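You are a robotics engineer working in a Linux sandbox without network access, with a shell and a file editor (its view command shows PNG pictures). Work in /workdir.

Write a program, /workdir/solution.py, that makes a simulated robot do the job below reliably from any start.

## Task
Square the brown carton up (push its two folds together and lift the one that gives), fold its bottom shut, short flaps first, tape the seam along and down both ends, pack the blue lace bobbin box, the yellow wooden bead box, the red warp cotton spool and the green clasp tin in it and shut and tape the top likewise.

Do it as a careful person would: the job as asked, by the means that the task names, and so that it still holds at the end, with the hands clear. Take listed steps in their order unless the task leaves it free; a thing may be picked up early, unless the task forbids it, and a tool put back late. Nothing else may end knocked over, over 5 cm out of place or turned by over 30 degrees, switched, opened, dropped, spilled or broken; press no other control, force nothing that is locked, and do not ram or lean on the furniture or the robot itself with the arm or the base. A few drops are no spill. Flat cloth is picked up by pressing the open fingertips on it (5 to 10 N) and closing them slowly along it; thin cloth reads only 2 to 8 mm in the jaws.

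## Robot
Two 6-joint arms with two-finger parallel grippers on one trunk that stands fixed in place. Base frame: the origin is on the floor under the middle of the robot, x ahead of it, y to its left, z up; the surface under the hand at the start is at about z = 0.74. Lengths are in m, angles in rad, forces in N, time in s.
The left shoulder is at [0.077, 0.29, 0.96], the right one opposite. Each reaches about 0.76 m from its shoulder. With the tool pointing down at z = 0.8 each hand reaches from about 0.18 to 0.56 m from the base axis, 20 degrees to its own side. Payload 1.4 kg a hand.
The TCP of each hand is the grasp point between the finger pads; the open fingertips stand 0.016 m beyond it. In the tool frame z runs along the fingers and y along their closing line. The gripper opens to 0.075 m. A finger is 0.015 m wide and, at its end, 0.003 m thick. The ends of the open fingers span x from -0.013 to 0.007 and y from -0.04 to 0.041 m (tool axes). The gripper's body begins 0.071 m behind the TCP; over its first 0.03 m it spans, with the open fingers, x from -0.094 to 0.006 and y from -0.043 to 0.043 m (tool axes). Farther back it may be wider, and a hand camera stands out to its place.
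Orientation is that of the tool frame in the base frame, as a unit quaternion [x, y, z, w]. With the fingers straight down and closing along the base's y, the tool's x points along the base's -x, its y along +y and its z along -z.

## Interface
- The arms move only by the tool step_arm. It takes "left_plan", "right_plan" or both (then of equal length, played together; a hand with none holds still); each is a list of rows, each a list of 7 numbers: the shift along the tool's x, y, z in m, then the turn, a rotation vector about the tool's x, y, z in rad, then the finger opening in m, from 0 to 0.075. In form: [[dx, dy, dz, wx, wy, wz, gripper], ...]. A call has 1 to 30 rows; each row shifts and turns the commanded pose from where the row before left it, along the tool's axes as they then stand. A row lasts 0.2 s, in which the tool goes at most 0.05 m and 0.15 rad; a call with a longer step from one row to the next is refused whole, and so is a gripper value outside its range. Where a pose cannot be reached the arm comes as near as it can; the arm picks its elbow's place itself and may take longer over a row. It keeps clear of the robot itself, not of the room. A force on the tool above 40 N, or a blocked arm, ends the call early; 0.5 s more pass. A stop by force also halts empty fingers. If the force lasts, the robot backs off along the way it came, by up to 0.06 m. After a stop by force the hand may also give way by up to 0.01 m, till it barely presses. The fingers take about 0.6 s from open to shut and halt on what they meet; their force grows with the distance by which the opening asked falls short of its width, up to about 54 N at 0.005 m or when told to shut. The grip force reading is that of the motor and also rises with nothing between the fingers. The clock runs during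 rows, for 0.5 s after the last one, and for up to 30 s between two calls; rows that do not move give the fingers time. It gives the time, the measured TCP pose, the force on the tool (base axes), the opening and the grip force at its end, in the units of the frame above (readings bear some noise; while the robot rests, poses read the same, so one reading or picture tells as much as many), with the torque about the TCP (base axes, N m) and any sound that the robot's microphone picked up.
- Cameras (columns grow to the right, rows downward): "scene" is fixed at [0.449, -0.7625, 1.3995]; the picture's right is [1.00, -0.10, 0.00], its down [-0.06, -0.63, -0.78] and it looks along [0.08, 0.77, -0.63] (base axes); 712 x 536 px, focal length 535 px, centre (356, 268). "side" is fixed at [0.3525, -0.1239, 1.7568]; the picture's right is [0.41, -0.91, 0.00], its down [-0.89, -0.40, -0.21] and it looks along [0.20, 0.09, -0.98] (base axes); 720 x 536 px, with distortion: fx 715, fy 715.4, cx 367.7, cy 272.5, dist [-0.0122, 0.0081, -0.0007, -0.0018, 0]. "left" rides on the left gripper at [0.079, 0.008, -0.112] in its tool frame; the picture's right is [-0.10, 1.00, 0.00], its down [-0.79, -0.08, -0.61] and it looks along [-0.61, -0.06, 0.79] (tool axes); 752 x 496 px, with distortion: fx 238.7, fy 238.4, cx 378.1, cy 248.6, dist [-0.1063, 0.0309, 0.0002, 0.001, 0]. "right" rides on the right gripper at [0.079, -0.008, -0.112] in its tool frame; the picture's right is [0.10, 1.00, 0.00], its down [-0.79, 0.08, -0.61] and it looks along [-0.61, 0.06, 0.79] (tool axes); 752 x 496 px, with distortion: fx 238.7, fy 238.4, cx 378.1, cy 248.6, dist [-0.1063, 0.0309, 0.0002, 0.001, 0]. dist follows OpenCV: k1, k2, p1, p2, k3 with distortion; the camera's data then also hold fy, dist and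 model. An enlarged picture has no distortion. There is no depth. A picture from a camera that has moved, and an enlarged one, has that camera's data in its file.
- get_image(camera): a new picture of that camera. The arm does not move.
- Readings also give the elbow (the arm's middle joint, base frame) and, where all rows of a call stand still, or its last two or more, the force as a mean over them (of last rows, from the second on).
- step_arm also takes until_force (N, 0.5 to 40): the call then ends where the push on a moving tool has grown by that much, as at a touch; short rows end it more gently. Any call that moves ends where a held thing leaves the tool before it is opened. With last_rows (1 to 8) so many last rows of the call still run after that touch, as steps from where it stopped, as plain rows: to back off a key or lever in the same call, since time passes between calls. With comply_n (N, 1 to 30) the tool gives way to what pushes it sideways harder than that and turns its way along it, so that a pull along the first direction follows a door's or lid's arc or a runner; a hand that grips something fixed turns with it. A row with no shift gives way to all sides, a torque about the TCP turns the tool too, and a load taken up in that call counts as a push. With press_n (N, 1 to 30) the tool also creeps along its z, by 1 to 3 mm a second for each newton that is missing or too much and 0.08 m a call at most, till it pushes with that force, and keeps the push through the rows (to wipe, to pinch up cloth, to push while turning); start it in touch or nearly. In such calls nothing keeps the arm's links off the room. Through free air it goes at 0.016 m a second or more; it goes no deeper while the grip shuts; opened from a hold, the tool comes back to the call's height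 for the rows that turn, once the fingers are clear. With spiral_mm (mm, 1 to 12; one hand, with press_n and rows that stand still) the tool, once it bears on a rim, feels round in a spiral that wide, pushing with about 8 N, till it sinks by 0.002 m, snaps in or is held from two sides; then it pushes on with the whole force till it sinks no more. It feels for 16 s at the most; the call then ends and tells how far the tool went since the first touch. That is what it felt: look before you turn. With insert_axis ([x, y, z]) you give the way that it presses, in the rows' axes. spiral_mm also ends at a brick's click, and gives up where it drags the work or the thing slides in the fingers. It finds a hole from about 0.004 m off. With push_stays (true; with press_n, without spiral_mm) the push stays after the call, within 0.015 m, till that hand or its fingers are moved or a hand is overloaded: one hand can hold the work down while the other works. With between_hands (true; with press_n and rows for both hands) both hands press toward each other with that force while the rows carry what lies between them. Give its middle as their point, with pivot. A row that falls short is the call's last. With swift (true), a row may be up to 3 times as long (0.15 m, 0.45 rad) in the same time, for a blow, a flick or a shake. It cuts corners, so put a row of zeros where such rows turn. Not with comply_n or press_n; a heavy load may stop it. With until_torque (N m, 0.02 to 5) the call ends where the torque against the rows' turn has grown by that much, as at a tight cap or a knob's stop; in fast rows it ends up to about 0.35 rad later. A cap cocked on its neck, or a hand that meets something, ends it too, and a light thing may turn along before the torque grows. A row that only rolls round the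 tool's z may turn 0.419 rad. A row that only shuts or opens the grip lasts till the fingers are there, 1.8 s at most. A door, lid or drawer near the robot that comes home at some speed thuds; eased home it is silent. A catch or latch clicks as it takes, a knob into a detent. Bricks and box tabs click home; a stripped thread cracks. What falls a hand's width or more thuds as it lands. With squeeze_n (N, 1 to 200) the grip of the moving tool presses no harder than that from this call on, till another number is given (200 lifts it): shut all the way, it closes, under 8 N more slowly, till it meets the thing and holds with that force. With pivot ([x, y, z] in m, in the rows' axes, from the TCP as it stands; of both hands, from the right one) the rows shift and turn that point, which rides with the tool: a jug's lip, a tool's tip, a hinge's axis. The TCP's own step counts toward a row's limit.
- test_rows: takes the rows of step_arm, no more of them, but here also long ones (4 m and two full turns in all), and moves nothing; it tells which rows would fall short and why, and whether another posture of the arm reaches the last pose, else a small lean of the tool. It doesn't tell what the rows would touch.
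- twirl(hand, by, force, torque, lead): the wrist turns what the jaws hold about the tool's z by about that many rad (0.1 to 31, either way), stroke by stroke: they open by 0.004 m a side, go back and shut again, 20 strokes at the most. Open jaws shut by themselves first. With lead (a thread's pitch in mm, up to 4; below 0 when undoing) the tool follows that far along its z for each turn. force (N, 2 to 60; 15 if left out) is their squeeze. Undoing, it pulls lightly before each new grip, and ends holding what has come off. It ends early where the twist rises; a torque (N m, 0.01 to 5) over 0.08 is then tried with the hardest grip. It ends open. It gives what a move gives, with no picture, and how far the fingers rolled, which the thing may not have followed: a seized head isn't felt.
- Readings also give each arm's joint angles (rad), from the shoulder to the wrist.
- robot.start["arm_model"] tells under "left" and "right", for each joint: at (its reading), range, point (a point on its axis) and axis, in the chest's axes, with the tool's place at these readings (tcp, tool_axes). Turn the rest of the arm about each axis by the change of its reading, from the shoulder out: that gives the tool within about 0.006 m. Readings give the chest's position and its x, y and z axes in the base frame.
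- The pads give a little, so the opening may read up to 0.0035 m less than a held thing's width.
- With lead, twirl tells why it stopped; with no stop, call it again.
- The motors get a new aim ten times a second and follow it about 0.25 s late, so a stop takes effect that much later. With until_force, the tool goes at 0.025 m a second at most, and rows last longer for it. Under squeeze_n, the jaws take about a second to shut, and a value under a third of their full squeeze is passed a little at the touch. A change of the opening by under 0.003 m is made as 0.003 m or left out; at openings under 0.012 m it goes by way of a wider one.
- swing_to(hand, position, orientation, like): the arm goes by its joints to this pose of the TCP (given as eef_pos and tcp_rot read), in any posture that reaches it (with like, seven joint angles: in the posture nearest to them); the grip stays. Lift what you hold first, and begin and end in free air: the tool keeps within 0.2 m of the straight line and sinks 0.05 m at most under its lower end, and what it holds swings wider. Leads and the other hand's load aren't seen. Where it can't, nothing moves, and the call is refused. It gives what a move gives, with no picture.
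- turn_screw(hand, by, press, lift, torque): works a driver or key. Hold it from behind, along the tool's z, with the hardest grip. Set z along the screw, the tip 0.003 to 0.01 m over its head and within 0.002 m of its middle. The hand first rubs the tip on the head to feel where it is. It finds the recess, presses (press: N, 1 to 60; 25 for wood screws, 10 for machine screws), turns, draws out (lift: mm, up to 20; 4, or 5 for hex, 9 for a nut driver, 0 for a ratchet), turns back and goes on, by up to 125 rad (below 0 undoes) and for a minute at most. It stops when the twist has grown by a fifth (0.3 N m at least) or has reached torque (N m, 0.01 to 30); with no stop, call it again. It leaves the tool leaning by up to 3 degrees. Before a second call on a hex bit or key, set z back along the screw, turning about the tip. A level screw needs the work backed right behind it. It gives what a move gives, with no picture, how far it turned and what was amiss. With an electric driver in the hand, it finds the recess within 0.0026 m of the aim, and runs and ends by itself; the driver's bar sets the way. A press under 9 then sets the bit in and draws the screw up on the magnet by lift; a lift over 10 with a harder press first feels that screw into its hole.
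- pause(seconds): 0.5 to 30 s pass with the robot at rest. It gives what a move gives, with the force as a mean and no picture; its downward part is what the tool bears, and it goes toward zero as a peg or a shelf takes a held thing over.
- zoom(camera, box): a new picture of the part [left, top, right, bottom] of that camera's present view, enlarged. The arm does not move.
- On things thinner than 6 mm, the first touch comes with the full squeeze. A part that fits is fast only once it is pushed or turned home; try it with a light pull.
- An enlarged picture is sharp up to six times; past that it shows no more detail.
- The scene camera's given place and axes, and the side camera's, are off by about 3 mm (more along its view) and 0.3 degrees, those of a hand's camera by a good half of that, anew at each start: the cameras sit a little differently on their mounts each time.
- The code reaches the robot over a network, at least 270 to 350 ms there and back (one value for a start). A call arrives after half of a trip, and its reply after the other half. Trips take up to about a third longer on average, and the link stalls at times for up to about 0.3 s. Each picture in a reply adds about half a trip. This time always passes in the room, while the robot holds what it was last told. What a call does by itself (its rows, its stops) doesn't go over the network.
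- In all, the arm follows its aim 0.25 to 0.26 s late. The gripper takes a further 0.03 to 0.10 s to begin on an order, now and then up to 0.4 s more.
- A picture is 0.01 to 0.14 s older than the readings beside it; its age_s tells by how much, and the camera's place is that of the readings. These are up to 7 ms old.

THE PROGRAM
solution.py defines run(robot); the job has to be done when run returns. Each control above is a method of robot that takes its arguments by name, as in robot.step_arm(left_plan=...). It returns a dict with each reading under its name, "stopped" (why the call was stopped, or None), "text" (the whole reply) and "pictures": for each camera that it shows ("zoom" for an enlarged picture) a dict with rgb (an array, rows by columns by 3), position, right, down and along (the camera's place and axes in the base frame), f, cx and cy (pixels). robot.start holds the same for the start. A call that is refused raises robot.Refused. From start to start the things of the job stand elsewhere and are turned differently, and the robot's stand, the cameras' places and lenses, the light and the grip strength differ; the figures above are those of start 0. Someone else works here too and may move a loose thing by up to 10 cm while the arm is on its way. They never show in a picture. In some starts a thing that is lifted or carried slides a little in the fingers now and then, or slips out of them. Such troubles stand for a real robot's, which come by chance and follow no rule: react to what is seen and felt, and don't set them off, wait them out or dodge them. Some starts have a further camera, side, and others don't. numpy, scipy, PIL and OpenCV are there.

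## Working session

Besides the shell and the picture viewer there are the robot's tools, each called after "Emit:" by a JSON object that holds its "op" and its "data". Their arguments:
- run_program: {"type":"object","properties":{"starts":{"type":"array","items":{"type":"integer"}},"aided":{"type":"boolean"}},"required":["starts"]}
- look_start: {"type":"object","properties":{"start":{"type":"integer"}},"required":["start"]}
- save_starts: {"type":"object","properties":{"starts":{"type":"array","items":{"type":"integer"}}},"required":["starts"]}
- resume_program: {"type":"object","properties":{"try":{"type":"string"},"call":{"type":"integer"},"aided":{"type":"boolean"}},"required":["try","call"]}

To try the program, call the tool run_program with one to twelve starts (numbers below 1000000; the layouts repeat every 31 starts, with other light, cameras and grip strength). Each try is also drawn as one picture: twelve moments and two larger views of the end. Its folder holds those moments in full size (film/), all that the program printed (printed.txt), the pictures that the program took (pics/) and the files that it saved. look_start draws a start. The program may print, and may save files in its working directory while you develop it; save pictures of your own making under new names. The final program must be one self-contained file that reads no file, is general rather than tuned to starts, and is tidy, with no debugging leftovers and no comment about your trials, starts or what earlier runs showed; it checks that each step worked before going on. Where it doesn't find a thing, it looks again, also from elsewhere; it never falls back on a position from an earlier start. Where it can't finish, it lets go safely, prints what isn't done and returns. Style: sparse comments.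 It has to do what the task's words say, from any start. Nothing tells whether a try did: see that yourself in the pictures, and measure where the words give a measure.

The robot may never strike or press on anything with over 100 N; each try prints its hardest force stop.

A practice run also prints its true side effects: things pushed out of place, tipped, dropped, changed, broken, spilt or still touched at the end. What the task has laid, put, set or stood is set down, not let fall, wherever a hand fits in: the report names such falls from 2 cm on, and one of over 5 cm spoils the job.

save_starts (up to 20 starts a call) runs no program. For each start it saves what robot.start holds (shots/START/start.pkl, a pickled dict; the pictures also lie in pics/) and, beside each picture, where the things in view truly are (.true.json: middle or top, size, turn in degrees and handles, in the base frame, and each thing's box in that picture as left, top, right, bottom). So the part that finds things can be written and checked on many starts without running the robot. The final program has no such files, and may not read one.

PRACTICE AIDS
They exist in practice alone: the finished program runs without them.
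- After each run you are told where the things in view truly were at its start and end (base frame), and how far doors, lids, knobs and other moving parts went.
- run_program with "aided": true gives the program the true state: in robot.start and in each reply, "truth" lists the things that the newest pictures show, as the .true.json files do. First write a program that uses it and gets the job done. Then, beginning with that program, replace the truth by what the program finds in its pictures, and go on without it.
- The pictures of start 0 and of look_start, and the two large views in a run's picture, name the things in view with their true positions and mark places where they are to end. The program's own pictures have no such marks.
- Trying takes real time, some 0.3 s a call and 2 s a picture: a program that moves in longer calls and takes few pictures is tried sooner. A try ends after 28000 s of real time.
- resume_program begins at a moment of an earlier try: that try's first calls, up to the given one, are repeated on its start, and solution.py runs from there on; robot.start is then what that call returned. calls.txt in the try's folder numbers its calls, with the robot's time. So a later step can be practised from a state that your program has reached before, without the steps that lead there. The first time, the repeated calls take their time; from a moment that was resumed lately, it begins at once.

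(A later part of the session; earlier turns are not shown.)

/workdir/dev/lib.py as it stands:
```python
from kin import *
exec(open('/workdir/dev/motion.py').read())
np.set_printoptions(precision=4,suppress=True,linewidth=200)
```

```bash
cd /workdir/src; cat f_carton.py i_tape.py j_turn.py
```

```text
# ---------------------------------------------------------------- watching the carton

class Carton:
    """The opened carton: its pose, its skew and the angles of the flaps at both ends."""

    def __init__(self, pose, skew=0.0, upper=(0, 0, 0, 0), lower=(0, 0, 0, 0)):
        self.pose, self.skew, self.upper, self.lower = pose, skew, np.array(upper, float), np.array(lower, float)
        self.middle = pose((0, 0, -0.05))
        self.place = on_table((*self.middle[:2], bearing(pose.R[:, 1]) - np.pi / 2))
        self.tilt = np.arctan2(self.place.R[:, 0] @ pose.R[:, 2], pose.R[2, 2])
        self.support = 0.0

    def parts(self):
        return moved(self.pose, open_carton(self.skew, self.upper, self.lower))

    def bounds(self):
        return bounds(self.pose, open_carton(self.skew, self.upper, self.lower))

    def panels(self):
        """Boxes for the walls and the flaps."""
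        walls = [(flat_pose((0, 0, -0.05), 0).shifted(s * vec(*at, 0)), vec(*half, 0.05)) for s in (1, -1)
                 for at, half in (((0.07, 0), (0.0015, 0.1)), ((0, 0.1), (0.07, 0.0015)))]
        return [(self.pose * pose, half) for pose, half in walls + flaps(1, self.upper) + flaps(-1, self.lower)]

    def resting(self, place, tilt):
        """This carton on the table, its middle over the place, rolled about the seam's direction."""
        pose = place * Pose((0, 0, 0), rot_y(tilt)) * flat_pose((0, 0, 0.05), 0)
        lowest = pose(np.vstack(open_carton(self.skew, self.upper, self.lower)[0][0]))[:, 2].min()
        return Carton(pose.shifted((TABLE - lowest) * UP), self.skew, self.upper, self.lower)

    def other_end(self):
        return Carton(self.pose * Pose((0, 0, -0.1), rot_y(np.pi)), -self.skew, self.lower[[1, 0, 2, 3]], self.upper[[1, 0, 2, 3]])

    def fitted(self, views, loose=0.06, hanging=False):
        def carton(x):
            pose = self.pose.turned(self.pose.R[:, 1], x[4]).turned(UP, x[3], self.middle).shifted(x[:3])
            return Carton(pose, x[5], x[6:10], x[10:])
        spread = (0.008, 0.008, 0.008, 0.06, 0.2, 0.04) if hanging else (0.012, 0.012, 1e-4, 0.08, 1e-4, 0.04)
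        fit = Fit(views, lambda x: carton(x).parts(), np.r_[np.zeros(5), self.skew, self.upper, self.lower],
                  np.r_[spread, loose * np.ones(4), np.where(self.lower > 1, 1e-4, 0.04)]).solve()
        found = carton(fit.x)
        found.support = fit.support
        log('   carton', numbers(found.place), np.degrees([found.place.yaw, found.tilt, found.skew, *found.upper, *found.lower]).round(),
            round(fit.support, 2))
        return found

    def sought(self, views):
        """This carton where its bulk best covers what is brown in the views."""
        points = np.dstack([GRID[::3, ::3], np.full(GRID[::3, ::3].shape[:2], TABLE + 0.08)]).reshape(-1, 3)
        points = points[np.linalg.norm(points - self.middle, axis=1) < 0.42]
        seen = [points[v.sees(points)] for v in views]
        brown = [np.where(CARD.covers(v.colours(p)), 1, -1) for v, p in zip(views, seen)]
        planes = np.unique(ConvexHull(self.place.inv()(np.vstack(self.parts()[0][0]))).equations.round(3), axis=0)

        def cost(*x):
            back = on_table(x).inv()
            return -sum(b[np.isfinite(struck(planes, back(v.pose.p), (p - v.pose.p) @ back.R.T))].sum() for v, p, b in zip(views, seen, brown))
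        here = numbers(self.place)
        return self.resting(on_table(cheapest(cost, *zip(here - (0.16, 0.16, 1), here + (0.16, 0.16, 1)))[0]), self.tilt)

    def variants(self, which, angle):
        """This carton with one or both of two upper flaps at another angle."""
        return [Carton(self.pose, self.skew, np.where(np.isin(range(4), some), angle, self.upper), self.lower)
                for some in (which[:1], which[1:], which)]

    def short_flaps_down(self, view):
        """Where an upright short flap would be, a look along the seam meets the dark inside or the table."""
        def gone(y):
            points = self.pose(np.mgrid[-0.055:0.055:12j, y:y:1j, 0.012:0.058:12j].reshape(3, -1).T)
            colours = view.colours(points[view.sees(points)])
            if len(colours) < 50:
                return False
            dark, light = np.percentile(colours[:, 0] + 0.05, (5, 95))
            log('   gone', round(CARD.covers(colours).mean(), 2), round(light / dark, 1))
            return CARD.covers(colours).mean() < 0.5 or light > 5 * dark
        return gone(0.1) and gone(-0.1)

    def taped(self, views):
        """How much deeper the colour is along the seam than beside it: on top, and down both ends."""
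        def contrast(points, normal):
            found = []
            for v in views:
                lines = [self.pose(vec(*points) + (x, 0, 0)) for x in (-0.048, -0.011, 0.011, 0.048)]
                seen = np.all([v.sees(line) for line in lines], axis=0)
                facing = unit(v.pose.p - lines[1].mean(axis=0)) @ self.pose.R @ normal
                if facing > 0.35 and seen.sum() > 3:
                    depth = np.array([hue_and_depth(v.colours(line[seen]))[1] for line in lines])
                    found.append(np.percentile(depth[1:3].mean(axis=0) - depth[::3].min(axis=0), 25))
            return max(found, default=np.nan)
        top = contrast([(0, y, 0.002) for y in np.linspace(-0.085, 0.085, 12)], UP)
        return vec(top, *[contrast([(0, s * 0.1015, z) for z in np.linspace(-0.04, -0.01, 8)], vec(0, s, 0)) for s in (1, -1)])


def watching(hand, target, distance=0.25, lean=rad(38), aside=0.0):
    out = heading(bearing(target - shoulder(hand)) + aside)
    R = frame(mix(-UP, out, lean), -out)
    return eased(hand, Pose(target - R @ (-0.01, 0, distance), R))


def bounds(pose, parts):
    corners = np.vstack([s for solids, _, _ in parts for s in solids])
    return Pose(pose((corners.min(axis=0) + corners.max(axis=0)) / 2), pose.R), np.ptp(corners, axis=0) / 2


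def room(A, *without):
    """Boxes that the hands keep clear of."""
    boxes = [PLATFORM, WALL] + [bounds(pose, SHAPES[name]) for name, pose in A.things.items() if name not in without]
    return boxes + ([A.carton.bounds()] if A.carton and 'carton' not in without else [])


def look_all(A):
    return A.look(*HANDS, *A.fixed)


def step_back(A, target, aside=0.0):
    go(A, room(A), left=watching('left', target, 0.28, rad(48), rad(-20) + aside), right=watching('right', target, aside=rad(8) + aside),
       grip={h: OPEN for h in HANDS})


def inspect(A, loose=0.06):
    """Steps back from the opened carton and measures it; searches for it if it is not as supposed."""
    def merit(carton):
        return carton.support + 0.15 * (carton.lower.max() > 1 and (carton.other_end().taped(views) > 0.17).any())

    guesses, views = [A.carton] + A.doubts, []
    for aside, enough in (0, 0.49), (rad(25), 0.46), (rad(-20), 0.42):
        step_back(A, A.carton.middle, aside)
        views += look_all(A)
        found = max((g.fitted(views, loose) for g in guesses), key=merit)
        if found.support < 0.6:
            found = max([g.sought(views).fitted(views, loose).fitted(views, loose) for g in guesses] + [found], key=merit)
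        if found.support > enough:
            A.carton, A.doubts = found, []
            truth(A)
            return views
    raise Trouble('the carton is not seen clearly')


def approach(A, grip, **poses):
    """Brings the hands near the opened carton, and makes sure that it is still there."""
    go(A, room(A), grip, **poses)
    found = A.carton.fitted(look_all(A))
    if found.support < 0.35 or not found.place.near(A.carton.place, 0.015, 8):
        raise Trouble('the carton has moved')
    return found


# ---------------------------------------------------------------- taping

def gun_grip(back, tilt, side):
    return Pose((-back, 0.033, -0.007), frame((np.sin(tilt), 0, -np.cos(tilt)), (side, 0, 0)))


WORK_GRIP = gun_grip(0.19, rad(25), 1)
HANDLE = 0.024
GUN_READY = on_table((0.43, -0.53, rad(58)))
GUN_BALLS = np.array([(-0.105, 0.058, 0, 0.059), (0, 0, 0, 0.03), (-0.04, 0.02, 0, 0.035), (-0.27, 0.033, 0, 0.022)])


def shift_gun(A, goal):
    if 'gun' not in A.things:
        seek(A, 'gun')

    def plan():
        ends = [(p * GUN_MIDDLE).shifted(up * UP) for p in (A.things['gun'], goal) for up in (0, 0.03)]
        grips = [gun_grip(0.22, rad(tilt), -1) for tilt in range(0, 50, 5)]
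        return ends[0] * max(grips, key=lambda g: min(margin('right', [p * g for p in ends]), rad(8))), 0.05

    pose = take(A, 'right', 'gun', HANDLE, plan)
    start = A.things['gun']
    A.home = A.home or start
    way = [start.toward(goal, k / 4) * start.inv() * pose for k in range(5)]
    A.move(right=[p.shifted(0.028 * UP) for p in way], step=0.02)
    set_down(A, 'right', way[-1])
    A.things['gun'] = goal
    spot(A, 'gun', 'right')


def hub_in_view(A):
    """The outline of the held gun's red hub in the hand camera's picture."""
    view, = A.look('right')
    red = Paint(2, 13, 0.33).covers(cv2.blur(view.rgb, (5, 5)) / view.grey).astype(np.uint8)
    inside = view.project((A.read('right') * WORK_GRIP.inv())([(-0.118, 0.058, 0.026)]))[0]
    blobs = [cv2.convexHull(c) for c in cv2.findContours(red, cv2.RETR_EXTERNAL, cv2.CHAIN_APPROX_SIMPLE)[0]]
    if not blobs:
        raise Trouble('the tape gun is not seen in the hand')
    return max(blobs, key=lambda blob: cv2.pointPolygonTest(blob, tuple(inside), True)).astype(np.float32)


def check_seat(A, seat):
    hub = hub_in_view(A)
    shared = cv2.intersectConvexConvex(hub, seat)[0] / max(cv2.contourArea(hub), cv2.contourArea(seat), 1)
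    log('   seat', round(shared, 3), cv2.contourArea(hub))
    if shared < 0.84:
        raise Trouble('the tape gun has slid in the fingers')


def take_gun(A):
    def plan():
        if abs(wrap(A.things['gun'].yaw - GUN_READY.yaw)) > rad(15):
            shift_gun(A, free_place(A, 'gun', GUN_READY, 0.02))
        return A.things['gun'] * GUN_MIDDLE * WORK_GRIP, 0.05

    if 'gun' not in A.things:
        seek(A, 'gun')
    pose = take(A, 'right', 'gun', HANDLE, plan)
    seat = hub_in_view(A)
    A.load['right'] = placed(WORK_GRIP.inv(), GUN_BALLS)
    A.move(right=pose.shifted(0.15 * UP))
    check_seat(A, seat)
    return seat


def lay_gun(A):
    pose = A.held['right'][2]
    go(A, room(A, 'gun'), right=pose.shifted(0.12 * UP))
    A.move(right=pose.shifted(0.04 * UP))
    set_down(A, 'right', pose)


def gun_pose(roller, along, lean):
    """The gun upright over its roller, its handle leaning back from the way it goes."""
    down, side = -mix(UP, along, rad(lean)), np.cross(UP, along)
    return Pose(roller, np.column_stack([down, np.cross(side, down), side]))


def taper(box, y, z, lean, force=(0, 0), x=0.0):
    roller = box((x, y, z))
    gun = gun_pose(roller, box.R[:, 1], lean)
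    return leaning('right', leaning('right', gun * WORK_GRIP, 5.3 * UP, gun((-0.11, 0.05, 0))), box.R @ (0, *force), roller)


def hold_pose(box, z, y=0.075, force=0.0, against=0.0):
    return leaning('left', box * tip_pose((0, y, z), (0, -np.tan(rad(42)), -1), (0, 1, 0)), -force * UP - against * box.R[:, 1])


def keep_pose(box, z, force=0.0, y=0.04):
    return leaning('left', box * tip_pose((0.05, y, z), (-1, -0.9, -1), (0, 1, 0)), -force * UP)


def tape(A):
    """The left hand holds the flaps down; the gun goes up one end, along the seam and down the other end."""
    box = A.carton.pose
    at = lambda *a, **k: taper(box, *a, **k)
    hold = lambda against: hold_pose(box, 0.006, force=16, against=against)
    seat = take_gun(A)
    approach(A, {'left': 0.06}, left=hold_pose(box, 0.08))
    A.move(left=hold_pose(box, 0.045), step=0.012)
    A.move(left=[hold_pose(box, z, force=f) for z, f in ((0.035, 3), (0.02, 7), (0.006, 14))], step=0.008)
    A.carton.upper[:2] = np.pi / 2
    go(A, room(A, 'gun'), right=at(-0.17, -0.04, 0, x=-0.03))
    check_seat(A, seat)
    A.move([hold(0), hold(0), hold(5)], [at(-0.135, -0.062, 0), at(-0.115, -0.062, 0), at(-0.115, -0.062, 0, (7, 0))], step=0.008, rest=4)
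    where(A)
    A.move(right=[at(-0.115, z, 0, (7, 1)) for z in (-0.055, -0.02)], step=0.004)
    A.move([hold(5), hold(4), hold(3), hold(1), hold(0)], [at(-0.115, -0.01, 0, (7, 1))]
           + [at(-0.103 - 0.012 * np.cos(a), 0.003 + 0.011 * np.sin(a), 5, (6 - 5 * np.sin(a), -7 * np.sin(a))) for a in rad([0, 30, 60, 90])]
           + [at(-0.02, 0.013, 10, (0.5, -8))], step=0.008)
    where(A)
    A.move(left=[hold_pose(box, 0.006, force=3), hold_pose(box, 0.03, 0.08)], step=0.012)
    A.move(left=keep_pose(box, 0.03), grip={'left': 0})
    A.move(left=[keep_pose(box, 0.005), keep_pose(box, 0.003, 12)], step=0.008)
    A.move(right=[at(0.04, 0.013, 15, (0.5, -7)), at(0.09, 0.013, 20, (0.5, -6)), at(0.108, 0.013, 25, (0, -2)), at(0.13, 0.008, 35),
                  at(0.13, -0.015, 58)], step=0.009)
    A.move(right=[at(0.113, -0.015, 58), at(0.113, -0.015, 58, (-3, 0)), at(0.113, -0.06, 58, (-3, -0.5))], step=0.008)
    where(A)
    A.heard = ''
    for lean in 42, 36, 31, 26:
        A.move(right=at(0.113, -0.06, lean, (-3, 0)), step=0.008)
        if 'snap' in A.heard:
            break
    A.move([keep_pose(box, 0.003, 6), keep_pose(box, 0.005), keep_pose(box, 0.05).back(0.05)],
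           [at(0.14, -0.055, 40), at(0.15, 0, 30), at(0.13, 0.06, 20)], step=0.015)
    rest(A, 'left')
    lay_gun(A)


# ---------------------------------------------------------------- moving the carton

STANDING = on_table((0.44, -0.13, rad(22)))
TURNING = on_table((0.44, -0.1, rad(-3)))
PACKING = on_table((0.44, -0.19, rad(7)))


def stand_up(A):
    """Lifts the lying carton by the upper flap of its near end and sets it down on its far end."""
    lying, goal = A.carton.pose, A.carton.resting(STANDING, 0)
    edge = Pose(lying((0.0715, 0.03 + 0.07 * A.carton.skew, 0.07)), np.column_stack([-lying.R[:, 2], lying.R[:, 1], UP]))
    z = heading(rad(10))
    grip = edge * tip_pose((0.028, 0, 0), z, np.cross(z, UP)).turned((0, 1, 0), rad(35), (0, 0, 0))
    at = lambda ahead, up: grip.shifted(edge.R @ (ahead, 0, up))

    def hung(tilt):
        hinge = flat_pose((0.0715, 0.03, 0), 0).turned((0, 1, 0), -rad(tilt), (-0.073, 0, TABLE - goal.pose.p[2])).p
        return goal.pose * Pose(hinge - 0.058 * rot_y(rad(80))[:, 0], frame(rot_y(rad(80)) @ z, (0, -1, 0)))

    approach(A, {'right': 0.07}, right=at(-0.05, 0))
    A.move(right=at(0.008, 0), step=0.015)
    A.move(right=at(0.012, 0.025), step=0.008, grip={'right': 0}, rest=3)
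    log('   flap', A.opening('right'))
    A.carton, A.doubts = goal, [A.carton]
    A.move(right=at(0.03, 0.1), step=0.02)
    above = hung(22).shifted(0.02 * UP)
    A.move(right=[A.cmd['right'].toward(above, 0.5).shifted(0.03 * UP), above], step=0.02)
    A.move(right=[hung(tilt) for tilt in (22, 15, 8, 0)], step=0.012, rest=1)
    A.jaws('right', 0.04)
    A.move(right=[eased('right', A.cmd['right'].shifted(d * UP)) for d in (0.03, 0.06)])


def carry(A, place, over=False):
    """Takes the carton by its end walls between two fingertips. To turn it over, they roll a quarter turn; its weight may swing it on."""
    start = A.carton
    pivot = vec(0, 0, -0.02 if start.lower.max() > 1 else -0.05)
    goal = start.resting(place, 0 if over else start.tilt)
    first, last = Pose(start.pose(pivot), start.place.R), Pose(goal.pose(pivot), place.R)
    high = Pose((*last.p[:2], TABLE + 0.14), last.R)
    rolled = lambda axle, angle: axle * Pose((0, 0, 0), rot_y(angle))
    stages = [(first, start), (last, goal)] + [(rolled(axle, np.pi / 2), goal) for axle in (high, last) if over]

    def clamp(hand, stance, axle, gap=0.0, force=0.0):
        steep, slope, spin = stance
        inward = vec(0, SIDE[hand], 0)
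        R = frame(mix(rot_y(slope)[:, 0], inward, steep), inward) @ rot_z(spin)
        corner = max((R @ (x, y, TIP) for x in (-0.013, 0.007) for y in (-0.003, 0.003)), key=inward.dot)
        contact = -(0.102 + gap - 0.0003 * force) * inward
        grip = axle * Pose(contact - corner, R)
        return leaning(hand, grip, axle.R @ inward * force, axle(contact)) if force else grip

    def stance_for(hand):
        boxes = [room(A, 'carton') + carton.panels() for _, carton in stages]

        def cost(*stance):
            poses = [clamp(hand, stance, axle, 0.02) for axle, _ in stages]
            wishes = (stance[0] - 0.85) ** 2 + 0.3 * over * np.cos(stance[2]) ** 2 - 0.4 * margin(hand, poses)
            return wishes + sum(hardship(hand, pose, 0, b, 0.02) for pose, b in zip(poses, boxes))
        stance, price = cheapest(cost, (0.5, 1.15), (-0.2, 1.9), (-2, 4.5))
        log('   stance', hand, np.degrees(stance).round(), round(price, 2))
        return stance

    def hold(*axles, **options):
        A.move(*[[clamp(h, stances[h], axle, 0, 9) for axle in axles] for h in HANDS], step=0.012, turn=0.07, **options)

    stances = {h: stance_for(h) for h in HANDS}
    approach(A, {h: 0 for h in HANDS}, **{h: clamp(h, stances[h], first, 0.035) for h in HANDS})
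    A.carton = goal
    A.move(*[[clamp(h, stances[h], first, *row) for row in ((0.004, 0), (0, 3), (0, 9))] for h in HANDS], step=0.01)
    end = Pose((*last.p[:2], first.p[2]), last.R)
    hold(*[first.toward(end, t).shifted(0.008 * UP) for t in np.linspace(0, 1, 5)])
    if over:
        A.doubts = [start.resting(place, tilt) for tilt in rad([90, 180, -90])]
        hold(*[rolled(high, angle) for angle in np.linspace(0, np.pi / 2, 6)], rest=8)
        views = look_all(A)
        hanging = [Carton(rolled(high, tilt) * flat_pose(-pivot, 0), start.skew, start.upper, start.lower) for tilt in rad(np.arange(-90, 71, 20))]
        tilt = max((c.fitted(views, hanging=True) for c in hanging), key=lambda c: c.support).tilt
        true_box(A)
        A.carton = start.resting(place, 0 if tilt > -0.8 else -np.pi / 2)
        roll = np.clip(np.pi / 2 + A.carton.tilt - tilt, 0, rad(98))
        last = rolled(Pose((*high.p[:2], A.carton.pose(pivot)[2]), high.R), roll)
        hold(rolled(high, roll))
    hold(last.shifted(-0.002 * UP))
    A.move(*[[clamp(h, stances[h], last, *row) for row in ((0, 3), (0.004, 0), (0.035, 0))] for h in HANDS], step=0.008)


def bring(A, place, distance=0.025, degrees=8):
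    """Sees to it that the opened carton stands at the place."""
    aim = numbers(place)
    for again in range(4):
        inspect(A)
        if A.carton.place.near(place, distance, degrees):
            return
        miss = numbers(A.carton.place) - numbers(place)
        aim -= bool(again) * np.clip(miss, (-0.01, -0.01, -0.08), (0.01, 0.01, 0.08))
        carry(A, on_table(aim))
    raise Trouble('the carton does not come to its place')


def upend(A):
    for _ in range(4):
        inspect(A)
        if abs(A.carton.tilt) < 0.5:
            return
        if A.carton.place.near(TURNING, 0.07, 20):
            stand_up(A)
        else:
            carry(A, TURNING)
    raise Trouble('the carton does not stand up')


def change_ends(A):
    A.carton.upper = rad([87, 87, 95, 95])
    A.carton = A.carton.other_end()


def turn_over(A):
    for _ in range(8):
        inspect(A)
        if abs(A.carton.tilt) < 0.5:
            return
        carry(A, TURNING, A.carton.place.near(TURNING, 0.05, 8))
    raise Trouble('the carton does not turn over')
```

```bash
cd /workdir; cut -c1-220 runs/072_start16/log.txt | sed -n '/#181 t301 l/,$p' | head -40; cat src/lib.py | head -80
```

```text
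#181 t301 l [353 51 1040] e[1 -2 0|-0 -0 0] F[2 -1 0] o74.9 
#181 t301 r [282 -232 1051] e[1 1 0|1 0 -0] F[1 -1 0] o74.9 
   carton [ 0.4193 -0.1503  0.7845] [45.  0. -3. 50. 53. 90. 90. -0. -0. -1. -1.] 0.6
   carton [ 0.4193 -0.1505  0.7864] [45.  0. -3. -7. 53. 90. 90. -1. -1. -1. -1.] 0.48
   carton [ 0.4201 -0.1505  0.7882] [45.  0. -3. 50. 21. 90. 90. -0. -1. -1. -1.] 0.53
   carton [ 0.4202 -0.1508  0.7896] [45.  0. -3. -6. 21. 90. 90. -1. -1. -1. -1.] 0.42
   carton [ 0.4193 -0.1502  0.7849] [45.  0. -3. 50. 53. 90. 90. -0. -0. -1. -1.] 0.6
   carton [ 0.4193 -0.1502  0.785 ] [45.  0. -3. 50. 52. 89. 90. -0. -0. -1. -1.] 0.6
   carton [ 0.4037 -0.1908  1.6182] [93.  0.  2. 11. 49. 90. 90. -2. -1. -1. -1.] 0.17
   carton [ 0.4039 -0.1889  1.6011] [92.  0.  3. 14. 48. 90. 90. -3. -1. -1. -1.] 0.17
   carton [ 0.4201 -0.1505  0.788 ] [45.  0. -3. 50. 21. 90. 90. -0. -1. -1. -1.] 0.53
   carton [ 0.4199 -0.1505  0.7885] [45.  0. -3. 50. 29. 89. 90. -0. -0. -1. -1.] 0.54
   carton [ 0.406  -0.1875  1.6258] [93.  0.  3.  6. -2. 90. 90. -2. -1. -1. -1.] 0.15
   carton [ 0.4051 -0.186   1.6026] [92.  0.  4. 14. -4. 90. 90. -2. -1. -0. -1.] 0.16
   TRUE  [ 0.419 -0.151  0.86 ] 45 bb=50 bt=2 bw=93 fb=53 ft=0 lb=96 lt=1 lw=87 rb=94 rt=-0 rw=87
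#186 t309 r [282 -232 1051] e[0 1 1|1 0 -0] F[1 -0 -0] o74.9 
== MARK s4 call 186
==== STEP 5 tape the bottom t 308.6
#187 t310 l [351 52 1041] e[0 -1 1|-0 -0 0] F[3 -0 1] o74.9 
#187 t310 r [281 -233 1051] e[1 0 1|0 -0 -0] F[1 1 2] o74.9 
   carton [ 0.4192 -0.1501  0.7843] [45.  0. -3. 50. 53. 89. 90. -0. -0. -1. -1.] 0.61
   TRUE  [ 0.419 -0.151  0.86 ] 45 bb=50 bt=2 bw=93 fb=53 ft=0 lb=96 lt=1 lw=87 rb=94 rt=-0 rw=87
#192 t317 r [426 -610 828] e[-3 -1 -2|-1 0 0] F[-4 6 0] o49.9 
   spot gun [ 0.4568 -0.5318  1.0038] [ 0.4588 -0.5319  1.0133] 0.69 119 ([0.458, -0.531, 0.769], 57.0, 0)
#194 t319 r [439 -596 794] e[-1 -1 0|-0 -0 0] F[2 -3 -0] o49.9 
#195 t320 r [448 -584 764] e[-1 -3 2|-0 -0 0] F[-2 2 4] o49.9 
#196 t322 r [449 -583 765] e[-0 -2 3|-0 0 -0] F[-0 -4 4] o21.8 
#198 t325 r [444 -589 903] e[-3 -7 -9|-2 2 1] F[-2 2 -5] o21.8 
   seat 0.998 18122.5
#200 t327 l [361 -92 1003] e[3 -3 1|0 0 -0] F[-3 5 -2] o60.2 
   carton [ 0.4198 -0.1489  0.7807] [45.  0. -3. 50. 52. 89. 90.  0. -1. -1. -1.] 0.7
#205 t331 l [359 -90 968] e[0 -1 1|0 0 -0] F[3 -5 1] o60.2 
#206 t334 l [356 -87 925] e[16 -20 25|-6 -5 0] F[-1 1 15] o59.8 
#207 t340 r [544 -308 1063] e[-7 -1 -10|0 3 -1] F[-0 -0 -2] o21.8 
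   seat 0.994 18059.0
#209 t346 l [359 -88 925] e[12 -14 21|-4 -3 0] F[-6 5 16] o59.8 
#209 t346 r [529 -247 1041] e[26 -25 -2|-10 -8 -3] F[2 -4 -4] o21.8 
   roller [   4. -109.  -58.] lean -1 side 1 yaw -0
#210 t349 r [529 -246 1085] e[26 -25 -4|-10 -8 -3] F[2 -4 -7] o21.8 ['heard: rip']
#211 t354 l [351 -78 920] e[14 -14 23|-4 -5 0] F[-8 3 23] o59.8 ['heard: rip']
import sys, json, glob, pickle, os
from PIL import Image
for f in sorted(glob.glob('/workdir/src/[a-w]_*.py')):
    exec(compile(open(f).read(), f, 'exec'))
np.set_printoptions(precision=4,suppress=True,linewidth=200)
deg=np.degrees
def log(*a): pass
def load(path):
    c=json.load(open(path[:-4]+'.json')); c['rgb']=np.array(Image.open(path).convert('RGB')); return c
def start_of(s):
    st=pickle.load(open(f'/workdir/shots/{s}/start.pkl','rb'))
    return st,{t['name']:t for c in st['pictures'] for t in json.load(open(f'/workdir/shots/{s}/pics/000_{c}.true.json'))['things']}
def read(st,h): return Pose(st[h+'_eef_pos'],Rot.from_quat(st[h+'_tcp_rot']).as_matrix())
def flat_true(T):
    t=T['brown carton back wall']; v=-unit(vec(*t['axis'][:2],0)); u=np.cross(v,UP)
    a,b=[vec(*T[f'brown carton back {n} flap']['centre']) for n in('bottom','top')] if 'brown carton back top flap' in T and 'brown carton back bottom flap' in T else (0*v,v)
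    return flat_pose(vec(*t['centre'][:2],TABLE)-0.07*u,bearing(v))
def overlay(sights,scale=1):
    ims={}
    for view,pose,solids,tint,others in sights:
        im=ims.setdefault(id(view),cv2.resize(view.rgb.astype(np.uint8),None,fx=scale,fy=scale,interpolation=cv2.INTER_CUBIC))
        w,n=outline(view,pose,solids,others)
        if not len(w): continue
        uv=view.project(w@np.vstack(solids),pose); e=edge_profiles(view,uv,n,tint,1).max(axis=1)
        for p,g in zip(uv,e): cv2.circle(im,tuple(int(v) for v in ((p+0.5)*scale-0.5)*16),16,(0,255,0) if g>0.5 else (255,0,255),-1,cv2.LINE_AA,4)
    return list(ims.values())
def sheet(ims,cols,w,path='/tmp/m.png'):
    ims=[cv2.resize(i,(w,int(w*i.shape[0]/i.shape[1])),interpolation=cv2.INTER_AREA) for i in ims]; h=max(i.shape[0] for i in ims)
    W=np.zeros((h*((len(ims)+cols-1)//cols),w*cols,3),np.uint8)
    for k,i in enumerate(ims): W[k//cols*h:k//cols*h+i.shape[0],k%cols*w:k%cols*w+w]=i
    Image.fromarray(W).save(path)
def run_dir(tag):
    return sorted(glob.glob(f'/workdir/runs/{tag}*'))[-1]
def recorded(tag):
    d=run_dir(tag); V=pickle.load(open(d+'/views.pkl','rb')); out=[]
    files=sorted(glob.glob(d+'/pics/*.png'),key=lambda f:int(os.path.basename(f).split('_')[0]))
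    metas={f:json.load(open(f[:-4]+'.json')) for f in files}
    for n,cam,st,meta,p,R,balls,now in V:
        f=next(f for f in files if (n==0)==('/000_' in f) and np.allclose(metas[f]['position'],meta['position'],atol=2e-4) and abs(metas[f]['f']-meta['f'])<0.2); files.remove(f)
        pic=dict(meta); pic['rgb']=np.array(Image.open(f).convert('RGB')); out.append((n,cam,st,pic,Pose(p,R),balls,now))
    return out
def resurvey(tag):
    R=recorded(tag)
    class B: pass
    b=B(); b.start=dict(R[0][2]); b.start['pictures']={r[1]:r[3] for r in R if r[0]==0}
    A=Robot(b); views=[]
    for n,cam,st,pic,*_ in R:
        if n>21: break
        A.state=st; views.append(A.view(cam,pic))
    T={}
    for r in R[:16][::-1]: T.update(r[6])
    return A,views,T
def as_seen(tag,calls=None):
    out=[]
    for n,cam,st,pic,P,balls,now in recorded(tag):
        if calls is None or n in calls:
            v=View(pic,P,balls,cam); v.n=n; v.now=now; v.state=st; out.append(v)
    return out
def paint_fit(fit,scale=1):
    return overlay([(v,fit.camera(k),s,p,o) for k,v in enumerate(fit.views) for s,p,o in fit.shapes(fit.x)],scale)
def crop(view,im,centre,size):
    s=im.shape[1]/view.rgb.shape[1]; u,v=view.project(np.array([centre]))[0]*s; w=size*view.focal[0]/np.linalg.norm(centre-view.pose.p)*s
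    M=np.array([[150/w,0,150-150*u/w],[0,150/w,150-150*v/w]]); return cv2.warpAffine(im,M,(300,300),flags=cv2.INTER_AREA)

def true_of(*a): pass
def truth(*a): pass
def state_of(tag, name):
    import base64, zlib, io
    class U(pickle.Unpickler):
        def persistent_load(self, n): return globals()[n]
    n, state, cams, tr, saved = U(io.BytesIO(zlib.decompress(base64.b64decode(open(run_dir(tag)+f'/ck_{name}.txt').read())))).load()
    A = Robot.__new__(Robot); A.__dict__.update(state); return A
```

View /workdir/runs/072_start16/film.png

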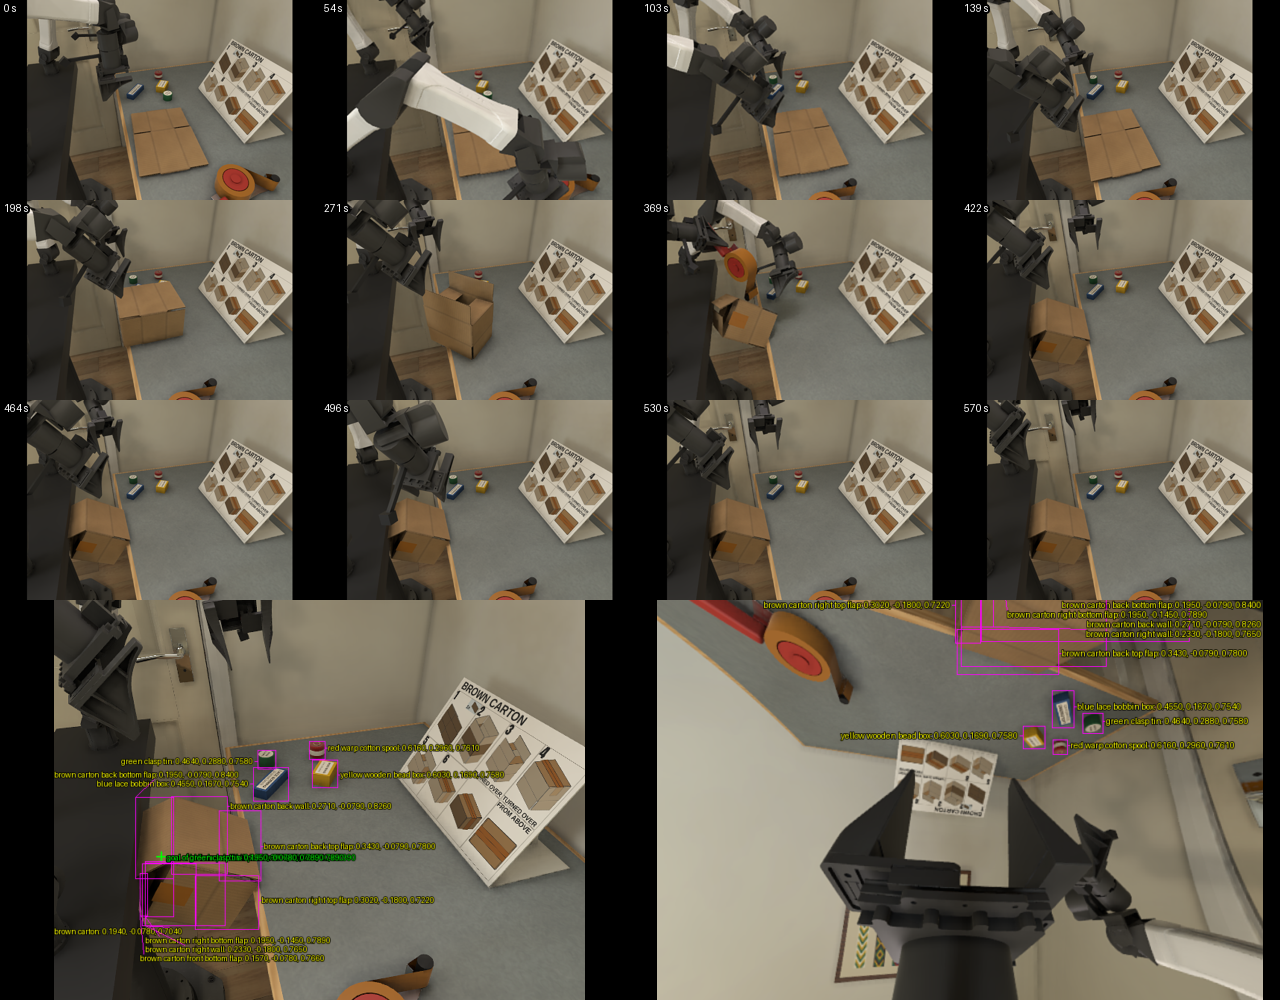

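```bash
cd /workdir; cut -c1-220 runs/072_start16/log.txt | sed -n '/#211 t354 l/,$p' | head -22; cat src/e_find.py src/f_things.py
```

```text
#211 t354 l [351 -78 920] e[14 -14 23|-4 -5 0] F[-8 3 23] o59.8 ['heard: rip']
#211 t354 r [456 -186 1112] e[22 -26 4|-9 -7 -3] F[7 -7 -1] o22.1 
   roller [-18. -87.  13.] lean 21 side -4 yaw 4
#212 t357 l [353 -82 950] e[-2 4 -1|1 0 -0] F[-1 -1 1] o60.2 
#213 t359 l [427 -73 950] e[0 1 1|-0 -1 0] F[-7 4 -0] o0.0 ['heard: snap']
#214 t362 l [430 -59 896] e[-0 -1 2|-0 0 0] F[2 -1 1] o0.0 
#215 t369 r [262 17 1077] e[-5 3 -9|0 2 1] F[0 -0 -2] o21.8 
#216 t371 r [231 47 1027] e[-3 4 -7|1 2 1] F[0 -1 -2] o21.8 
#217 t374 r [246 28 981] e[-2 6 -7|1 2 1] F[-1 -0 -3] o21.8 
   roller [-11.  95. -46.] lean 62 side -2 yaw 2
#218 t377 r [278 -7 1018] e[-3 0 -8|0 2 1] F[0 -1 -7] o21.8 
#219 t378 r [291 -19 1027] e[-3 -0 -9|-0 2 1] F[0 3 -5] o21.8 
#220 t380 r [302 -29 1034] e[-5 -1 -9|-1 2 0] F[1 4 -2] o21.8 
#221 t381 r [314 -39 1040] e[-5 -1 -10|-1 3 0] F[0 3 -4] o21.8 
#222 t385 l [430 -32 997] e[0 2 -3|0 0 0] F[-0 0 -2] o0.0 
#222 t385 r [308 -27 1165] e[-6 1 -11|-2 2 0] F[-0 -1 -7] o21.8 
#223 t388 l [352 291 969] e[1 2 -2|-0 0 0] F[2 -0 -0] o0.0 
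#224 t395 r [444 -589 877] e[-4 -7 -5|-3 1 1] F[-5 5 -4] o21.8 
#225 t397 r [444 -590 796] e[-4 -8 -6|-3 1 1] F[-5 6 -3] o21.8 
#226 t398 r [446 -587 772] e[-2 -5 -2|-2 1 1] F[-1 2 -0] o21.8 
#227 t399 r [447 -583 765] e[-1 -1 4|-0 0 0] F[-3 2 3] o21.8 
#228 t402 r [447 -584 766] e[-1 -2 5|-0 -0 0] F[0 0 0] o49.9 


# ---------------------------------------------------------------- finding things

CELL = 0.005
GRID = np.stack(np.meshgrid(np.arange(0.1, 0.95, CELL), np.arange(-0.8, 0.6, CELL), indexing='ij'), axis=-1)
FAULT_SPREAD = vec(0.008, 0.015, 0.02, 0.035, 0.025, 0.045, 0.008, 0.008, 0.008, 0.004, 0.004, 0.004)
SURVEY = {'left': rad([(26, 8, 94, 62, 86, -51), (-1, 10, 109, 44, 54, -87), (81, 9, 134, 36, 145, -93),
                       (75, -1, 140, 13, 136, -83), (-8, -23, 147, 44, 40, 87), (37, 27, 86, 54, 90, 40)]),
          'right': rad([(18, 10, 100, 59, 94, -33), (7, 5, 124, 33, 77, -85), (62, -29, 147, 58, 139, -102),
                        (40, -7, 114, 61, 130, 14), (-15, 31, 88, 76, 52, 93), (-30, -2, 151, 8, 39, 96)])}


class Plan:
    """The table from above, put together from several views."""

    def __init__(self, views, height=0.02):
        points = np.dstack([GRID, np.full(GRID.shape[:2], TABLE + height)])
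        self.colours = [v.colours(points) for v in views]
        self.weights = [v.sees(points.reshape(-1, 3)).reshape(GRID.shape[:2]) * v.focal[0] ** 2 * max(v.pose.p[2] - TABLE - height, 0)
                        / np.linalg.norm(points - v.pose.p, axis=2) ** 3 for v in views]

    def share(self, test):
        return (sum(w * test(c) for c, w in zip(self.colours, self.weights)) / (sum(self.weights) + 1e-9)).astype(np.float32)

    def spots(self, parts, period=np.pi, many=3):
        """The likeliest places of a thing on the grey table, best first."""
        parts = [(np.vstack(solids), self.share(paint.covers)) for solids, paint, _ in parts if isinstance(paint, Paint)]
        span = int(max(np.linalg.norm(corners[:, :2], axis=1).max() for corners, _ in parts) / CELL) + 6
        yaws = np.arange(0, period, rad(6 if span > 25 else 18))
        scores = np.zeros((len(yaws), *GRID.shape[:2]))
        for score, yaw in zip(scores, yaws):
            for corners, share in parts:
                inside = np.zeros((2 * span + 1,) * 2, np.uint8)
                corners = flat_pose((0, 0, 0), yaw)(corners)[:, 1::-1] / CELL + span
                cv2.fillConvexPoly(inside, cv2.convexHull(np.rint(corners).astype(np.int32)), 1)
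                around = cv2.dilate(inside, np.ones((11, 11))) - inside
                score += cv2.filter2D(share, -1, inside / inside.sum() - around / around.sum(), borderType=cv2.BORDER_CONSTANT)
        best = scores.max(axis=0) * np.minimum(ndimage.uniform_filter(self.share(GREY.covers), 2 * span + 9) / 0.35, 1)
        peaks = np.argwhere((best == ndimage.maximum_filter(best, 15)) & (best > 0.04))
        peaks = sorted(map(tuple, peaks), key=lambda p: -best[p])[:many]
        log('   spots', [(GRID[p], round(best[p], 2)) for p in peaks])
        return [on_table((*GRID[p], yaws[scores[:, p[0], p[1]].argmax()])) for p in peaks]


def slots_side(views, pose):
    """The flat carton's pose, turned so that the slots of its upper layer lie on its left half."""
    def darkness(y):
        total = 0
        for v in views:
            line = pose([(x, y, 0.01) for x in (-0.11, -0.09, -0.07, 0.07, 0.09, 0.11)])
            across = line[v.sees(line)][:, None] + np.arange(-0.012, 0.0121, 0.001)[:, None] * pose.R[:, 1]
            light = v.sample(v.rgb, v.project(across))[..., 0]
            total += (1 - light.min(axis=1) / (np.median(light, axis=1) + 1)).sum()
        return total
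    return pose if darkness(0.03) > darkness(-0.03) else pose.turned(UP, np.pi)


def locate(views, parts, guess, spread=(0.015, 0.15), reach=24):
    fit = Fit(views, lambda x: moved(flat_pose((x[0], x[1], guess.p[2]), x[2]), parts), numbers(guess), np.repeat(spread, (2, 1))).solve(reach)
    return flat_pose((*fit.x[:2], guess.p[2]), fit.x[2]), fit


def find(views, name, plan=None):
    """The thing's pose on the table, or None."""
    plan = plan or Plan(views)
    best, most = None, 0.4
    for guess in plan.spots(SHAPES[name], 2 * np.pi if name == 'gun' else np.pi):
        turns = rad([0, 45, 90, 135] if name in ITEMS and name not in ROUND else [0])
        pose, fit = max((locate(views, SHAPES[name], guess.turned(UP, a), (0.012, 0.2)) for a in turns), key=lambda found: found[1].support)
        if name == 'carton':
            pose, fit = locate(views, SHAPES[name], slots_side(views, pose), (0.005, 0.03), 8)
        log('   find', name, numbers(pose), round(fit.support, 2), int(fit.hits.sum()))
        if fit.support > most and fit.hits.sum() > 15:
            best, most = pose, fit.support
        if most > 0.6:
            break
    return best


def table_map(views, things):
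    """For each cell of the grid, how far inside the table's open top it lies."""
    top = (Plan(views, 0).share(lambda c: GREY.covers(c) & (np.abs(np.log(c[..., 1] + 0.01)) < 0.45)) > 0.5).astype(np.uint8)
    for name, pose in things.items():
        corners = pose(np.vstack([s for solids, _, _ in SHAPES[name] for s in solids]))[:, :2]
        outline = cv2.convexHull(np.rint((corners - GRID[0, 0])[:, ::-1] / CELL).astype(np.int32))
        cv2.polylines(cv2.fillConvexPoly(top, outline, 1), [outline], True, 1, 5)
    top = ndimage.binary_opening(ndimage.binary_fill_holes(top), iterations=3)
    return ndimage.distance_transform_edt(top) * CELL


class Robot(Arms):
    """The arms and the cameras, and where the things are."""

    def __init__(self, robot):
        super().__init__(robot)
        pictures = robot.start['pictures']
        self.mount = {h: self.reading(h).inv() * camera_pose(pictures[h]) for h in HANDS}
        self.fixed = {c: (camera_pose(p), (0.003, 0.005)) for c, p in pictures.items() if c not in HANDS}
        self.things, self.packed, self.doubts = {}, {}, []
        self.carton = self.table = self.home = None
        self.load = {h: NOTHING for h in HANDS}

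    def view(self, camera, pic):
        balls = {h: arm_balls(h, self.read(h), self.opening(h), self.load[h]) for h in HANDS}
        if camera in self.fixed:
            pose, slack = self.fixed[camera]
            return View(pic, pose, np.vstack(list(balls.values())) + (0, 0, 0, 0.018), camera, slack)
        pose = self.read(camera) * self.mount[camera]
        own = balls.pop(camera)
        own = own[np.linalg.norm(own[:, :3] - pose.p, axis=1) > own[:, 3] + 0.078] + (0, 0, 0, 0.008)
        view = View(pic, pose, np.vstack([own, balls.popitem()[1] + (0, 0, 0, 0.018)]), camera)
        view.reading = self.reading(camera)
        return view

    def look(self, *cameras):
        return [self.view(c, self.robot.get_image(camera=c)['pictures'][c]) for c in cameras]

    def aim(self, view, fault):
        return actual(view.name, view.reading, fault) * self.mount[view.name]

    def adopt(self, hand, fault, views):
        self.correct(hand, fault)
        for v in views:
            if v.name == hand:
                pose = self.aim(v, fault)
                v.balls, v.pose = placed(pose * v.pose.inv(), v.balls), pose

    def calibrate(self, views):
        """Finds the things, and from their outlines in all views the faults of the arms."""
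        carton = Plan(views, 0.01).spots(SHAPES['carton'])
        if not carton:
            raise Trouble('no flat carton is in sight')
        x, spread = numbers(carton[0]), (0.012, 0.012, 0.06)
        for h in 'right', 'left':
            fit = Fit([v for v in views if v.name == h or v.name in self.fixed], lambda x: moved(on_table(x), SHAPES['carton']),
                      np.r_[x, np.zeros(12)], np.r_[spread, FAULT_SPREAD],
                      lambda x, v: self.aim(v, x[3:]) if v.name == h else v.pose).solve(42)
            log('   arm', h, fit.x, fit.support)
            x, spread = fit.x[:3], (0.004, 0.004, 0.015)
            self.adopt(h, fit.x[3:], views)
        plan = Plan(views)
        found = {name: pose for name in SHAPES if (pose := find(views, name, plan))}
        if 'carton' not in found:
            raise Trouble('the flat carton is not seen clearly')
        faults = lambda x, h: x[12:24] if h == 'right' else x[:12]
        fit = Fit(views, lambda x: [p for k, name in enumerate(found) for p in moved(on_table(x[24 + 3 * k:]), SHAPES[name])],
                  np.r_[np.zeros(24), np.ravel([numbers(p) for p in found.values()])],
                  np.r_[FAULT_SPREAD, FAULT_SPREAD, (0.02, 0.02, 0.1) * len(found)],
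                  lambda x, v: self.aim(v, faults(x, v.name)) if v.name in HANDS else v.pose)
        fit.all[:24] = np.r_[self.fault['left'], self.fault['right']]
        fit.improve(12).improve(6).improve(4)
        log('   all', fit.x[:12], fit.x[12:24], round(fit.support, 2), (fit.hits.sum(axis=1) / (fit.counts.sum(axis=1) + 1)).round(2))
        for h in HANDS:
            self.adopt(h, faults(fit.x, h), views)
        for k, v in enumerate(views):
            if v.name in self.fixed:
                self.fixed[v.name] = fit.camera(k), (0.0015, 0.0015)
        self.things.update({name: on_table(fit.x[24 + 3 * k:]) for k, name in enumerate(found)})
        self.table = table_map(views, self.things)

    def feel(self, **poses):
        """Lowers the fingertips onto the table, and corrects their length by the height at which they bear."""
        self.move(**{h: p.shifted(0.008 * UP) for h, p in poses.items()}, step=0.02)
        for depth in np.arange(0.002, 0.025, 0.005):
            self.move(**{h: p.shifted(-depth * UP) for h, p in poses.items()}, rest=1)
            for h in [h for h, p in poses.items() if self.read(h).p[2] - p.p[2] + depth > 0.0055]:
                tips = placed(self.read(h), hand_balls(self.opening(h)))
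                longer = ((tips[:, 2] - tips[:, 3]).min() - TABLE) / -poses.pop(h).R[2, 2]
                log('   longer', h, longer)
                self.mount[h] = self.mount[h].shifted((0, 0, -longer))
                self.correct(h, self.fault[h] + longer * np.eye(12)[11])
            if not poses:
                return
        raise Trouble('a fingertip found no table to stand on')

    def survey(self):
        views = [self.view(c, pic) for c, pic in self.robot.start['pictures'].items()]
        for left, right in zip(SURVEY['left'], SURVEY['right']):
            go(self, [PLATFORM, (flat_pose((0.5, 0, TABLE), 0), (0.5, 0.8, 0.06))], left=tool('left', left), right=tool('right', right))
            views += self.look(*HANDS)
        return views


# ---------------------------------------------------------------- loose things

def seek(A, name):
    """Looks for a thing around its last place, then all over the table."""
    last = [A.things.pop(name).p] if name in A.things else []
    for target in last + [vec(0.48, y, TABLE) for y in (0.18, -0.45, -0.1)]:
        hand = min(HANDS, key=lambda h: abs(target[1] - shoulder(h)[1]))
        rest(A, other(hand))
        go(A, room(A), **{hand: watching(hand, target + 0.06 * UP, 0.24, rad(35))})
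        pose = find(look_all(A), name)
        if pose:
            A.things[name] = pose
            return
    raise Trouble(f'the {name} is nowhere to be seen')


def spot(A, name, *cameras):
    """Measures a thing's place anew; tells whether it is about where it was."""
    before = A.things[name]
    pose, fit = locate(A.look(*cameras), SHAPES[name], before, (0.012, 1e-3 if name in ROUND else 0.15))
    log('   spot', name, numbers(before), numbers(pose), round(fit.support, 2), int(fit.hits.sum()), true_of(A, name))
    if fit.support > 0.4:
        A.things[name] = pose
    else:
        seek(A, name)
    return fit.support > 0.4 and pose.near(before, 0.014, 12)


def take(A, hand, name, width, plan):
    """plan() gives the pose for the grip and the opening for the approach, from where the thing now lies."""
    for _ in range(5):
        pose, opening = plan()
        grip = A.things[name].inv() * pose
        go(A, room(A), {hand: opening}, **{hand: eased(hand, pose.back(0.075), rad(3))})
        if spot(A, name, hand):
            break
    else:
        raise Trouble(f'the {name} does not stay in one place')
    pose = A.things[name] * grip
    A.move(**{hand: pose.back(0.035)})
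    error = np.clip(A.read(hand).p - A.cmd[hand].p, -0.006, 0.006)
    A.move(**{hand: pose.shifted(-0.7 * error)}, step=0.015, rest=1)
    A.jaws(hand, 0, 12 if name in ITEMS else 200)
    if not -0.008 < A.opening(hand) - width < 0.018:
        raise Trouble(f'the fingers missed the {name}')
    A.held[hand] = name, width, pose, opening
    return pose


def release(A, hand, pose):
    opening = A.held.pop(hand)[3]
    A.load[hand] = NOTHING
    A.jaws(hand, opening)
    A.move(**{hand: eased(hand, pose.back(0.075), rad(3))})


def set_down(A, hand, pose):
    A.move(**{hand: pose.shifted(0.012 * UP)})
    A.move(**{hand: pose.shifted(-0.001 * UP)}, step=0.007, rest=1)
    release(A, hand, pose)


def outline_points(name, pose):
    centre, half = bounds(pose, SHAPES[name])
    grid = np.mgrid[-1:1:9j, -1:1:5j, 0:1].reshape(3, -1).T
    return np.column_stack([centre(grid * half)[:, :2], np.full(len(grid), TABLE + 0.005), np.zeros(len(grid))])


def free_place(A, name, wish, gap, taken=()):
    """The place nearest to the wish where a thing lies on the table, that far from all else."""
    boxes = room(A, name) + list(taken)
    for shift in sorted(np.mgrid[-0.24:0.25:0.015, -0.24:0.25:0.015, 0:1].reshape(3, -1).T, key=np.linalg.norm):
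        points = outline_points(name, wish.shifted(shift))
        cells = np.rint((points[:, :2] - GRID[0, 0]) / CELL).astype(int)
        inland = ndimage.map_coordinates(A.table, cells.T, order=0)
        if np.percentile(inland, 15) > 0.012 and min(clear_of_box(points, *b) for b in boxes) > gap:
            return wish.shifted(shift)
    raise Trouble(f'the table has no room for the {name}')


def hardship(hand, pose, opening, boxes, gap=0.006):
    """Zero for a pose well within reach and clear of everything, one at the limit of either."""
    clear = clear_of_room(arm_balls(hand, pose, opening), boxes)
    return max(0, 1 - joints(hand, pose)[1] / rad(9)) ** 2 + max(0, 1 - clear / gap) ** 2


def item_grip(name, pitch, depth, along=0.0):
    R = frame(mix(-UP, heading(0), pitch), -heading(0))
    return Pose(vec(along, 0, ITEMS[name][1][2] - depth) + R @ (0.003, 0, -0.008), R)


def plan_shift(A, hand, name, goal):
    """The easiest way to move an item; a box that lies awkwardly far out is taken askew."""
    _, width, height = ITEMS[name][1]
    boxes = room(A, name)

    def way(spin, pitch, side, askew, opening, depth, swing):
        start = A.things[name].turned(UP, spin if name in ROUND else np.pi * round(spin / np.pi))
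        grip, pad, end = item_grip(name, pitch, depth), start((0, 0, height - depth)), goal.turned(UP, swing)
        return start, (start * grip).turned(start.R[:, 0], side, pad).turned(UP, askew, pad), end, end * grip

    def cost(spin, pitch, side, askew, opening, depth, swing):
        start, pick, _, put = way(spin, pitch, side, askew, opening, depth, swing)
        wishes = pitch / 1.2, side / 0.3, askew / 0.4, (0.018 - depth) / 0.02, loose * wrap(swing, np.pi) / 0.6
        poses = put, put.back(0.075), pick.back(0.075)
        return np.square(wishes).sum() + 3 * (hardship(hand, pick, opening, boxes + [bounds(start, SHAPES[name])])
                                              + sum(hardship(hand, p, opening, boxes) for p in poses))

    loose = name not in ROUND
    x, price = cheapest(cost, (-np.pi, np.pi), (-0.5, 1.05), (-0.4 * loose, 0.4 * loose), (-0.55 * loose, 0.55 * loose),
                        (width + 0.012, min(OPEN, width + 0.03)), (0.008, 0.02), (-np.pi, np.pi))
    log('   plan', hand, name, np.degrees(x[[1, 2, 3, 6]]).round(), x[4:6], round(price, 2))
    return price, *way(*x)[1:], x[4]


def shift_item(A, name, goal):
    width = ITEMS[name][1][1]
    end = put = None

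    def plan():
        nonlocal end, put
        _, pick, end, put, opening = plan_shift(A, hand, name, goal)
        return pick, opening

    for _ in range(4):
        hand = min(HANDS, key=lambda h: plan_shift(A, h, name, goal)[0] + 0.3 * SIDE[h])
        rest(A, other(hand))
        pick, start = take(A, hand, name, width, plan), A.things[name]
        if A.opening(hand) < width + 0.004:
            break
        # Caught by its corners only, it is drawn nearer over the table.
        A.things[name] = free_place(A, name, start.shifted(0.07 * heading(bearing(shoulder(hand) - start.p))), 0.008)
        pick = pick.shifted(A.things[name].p - start.p)
        A.move(**{hand: pick}, step=0.012)
        release(A, hand, pick)
        spot(A, name, hand)
    else:
        raise Trouble(f'the {name} gives no hold')
    A.load[hand] = item_balls(name, put.inv() * end)
    A.move(**{hand: eased(hand, pick.shifted(0.065 * UP), rad(3))})
    go(A, room(A, name), **{hand: eased(hand, put.shifted(0.065 * UP), rad(3))})
    set_down(A, hand, put)
    A.things[name] = end
    spot(A, name, hand)


def item_balls(name, pose):
    length, width, height = ITEMS[name][1]
    return placed(pose, np.array([(x, 0, height / 2, 0.55 * width) for x in np.linspace(-0.5, 0.5, 3) * (length - width)]))


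def rest(A, hand):
    """Takes a hand to its own side."""
    pose = watching(hand, vec(0.47, -0.285 * SIDE[hand], TABLE), 0.26, rad(25))
    if not A.cmd[hand].near(pose, 0.02, 10):
        go(A, room(A), **{hand: pose})
```

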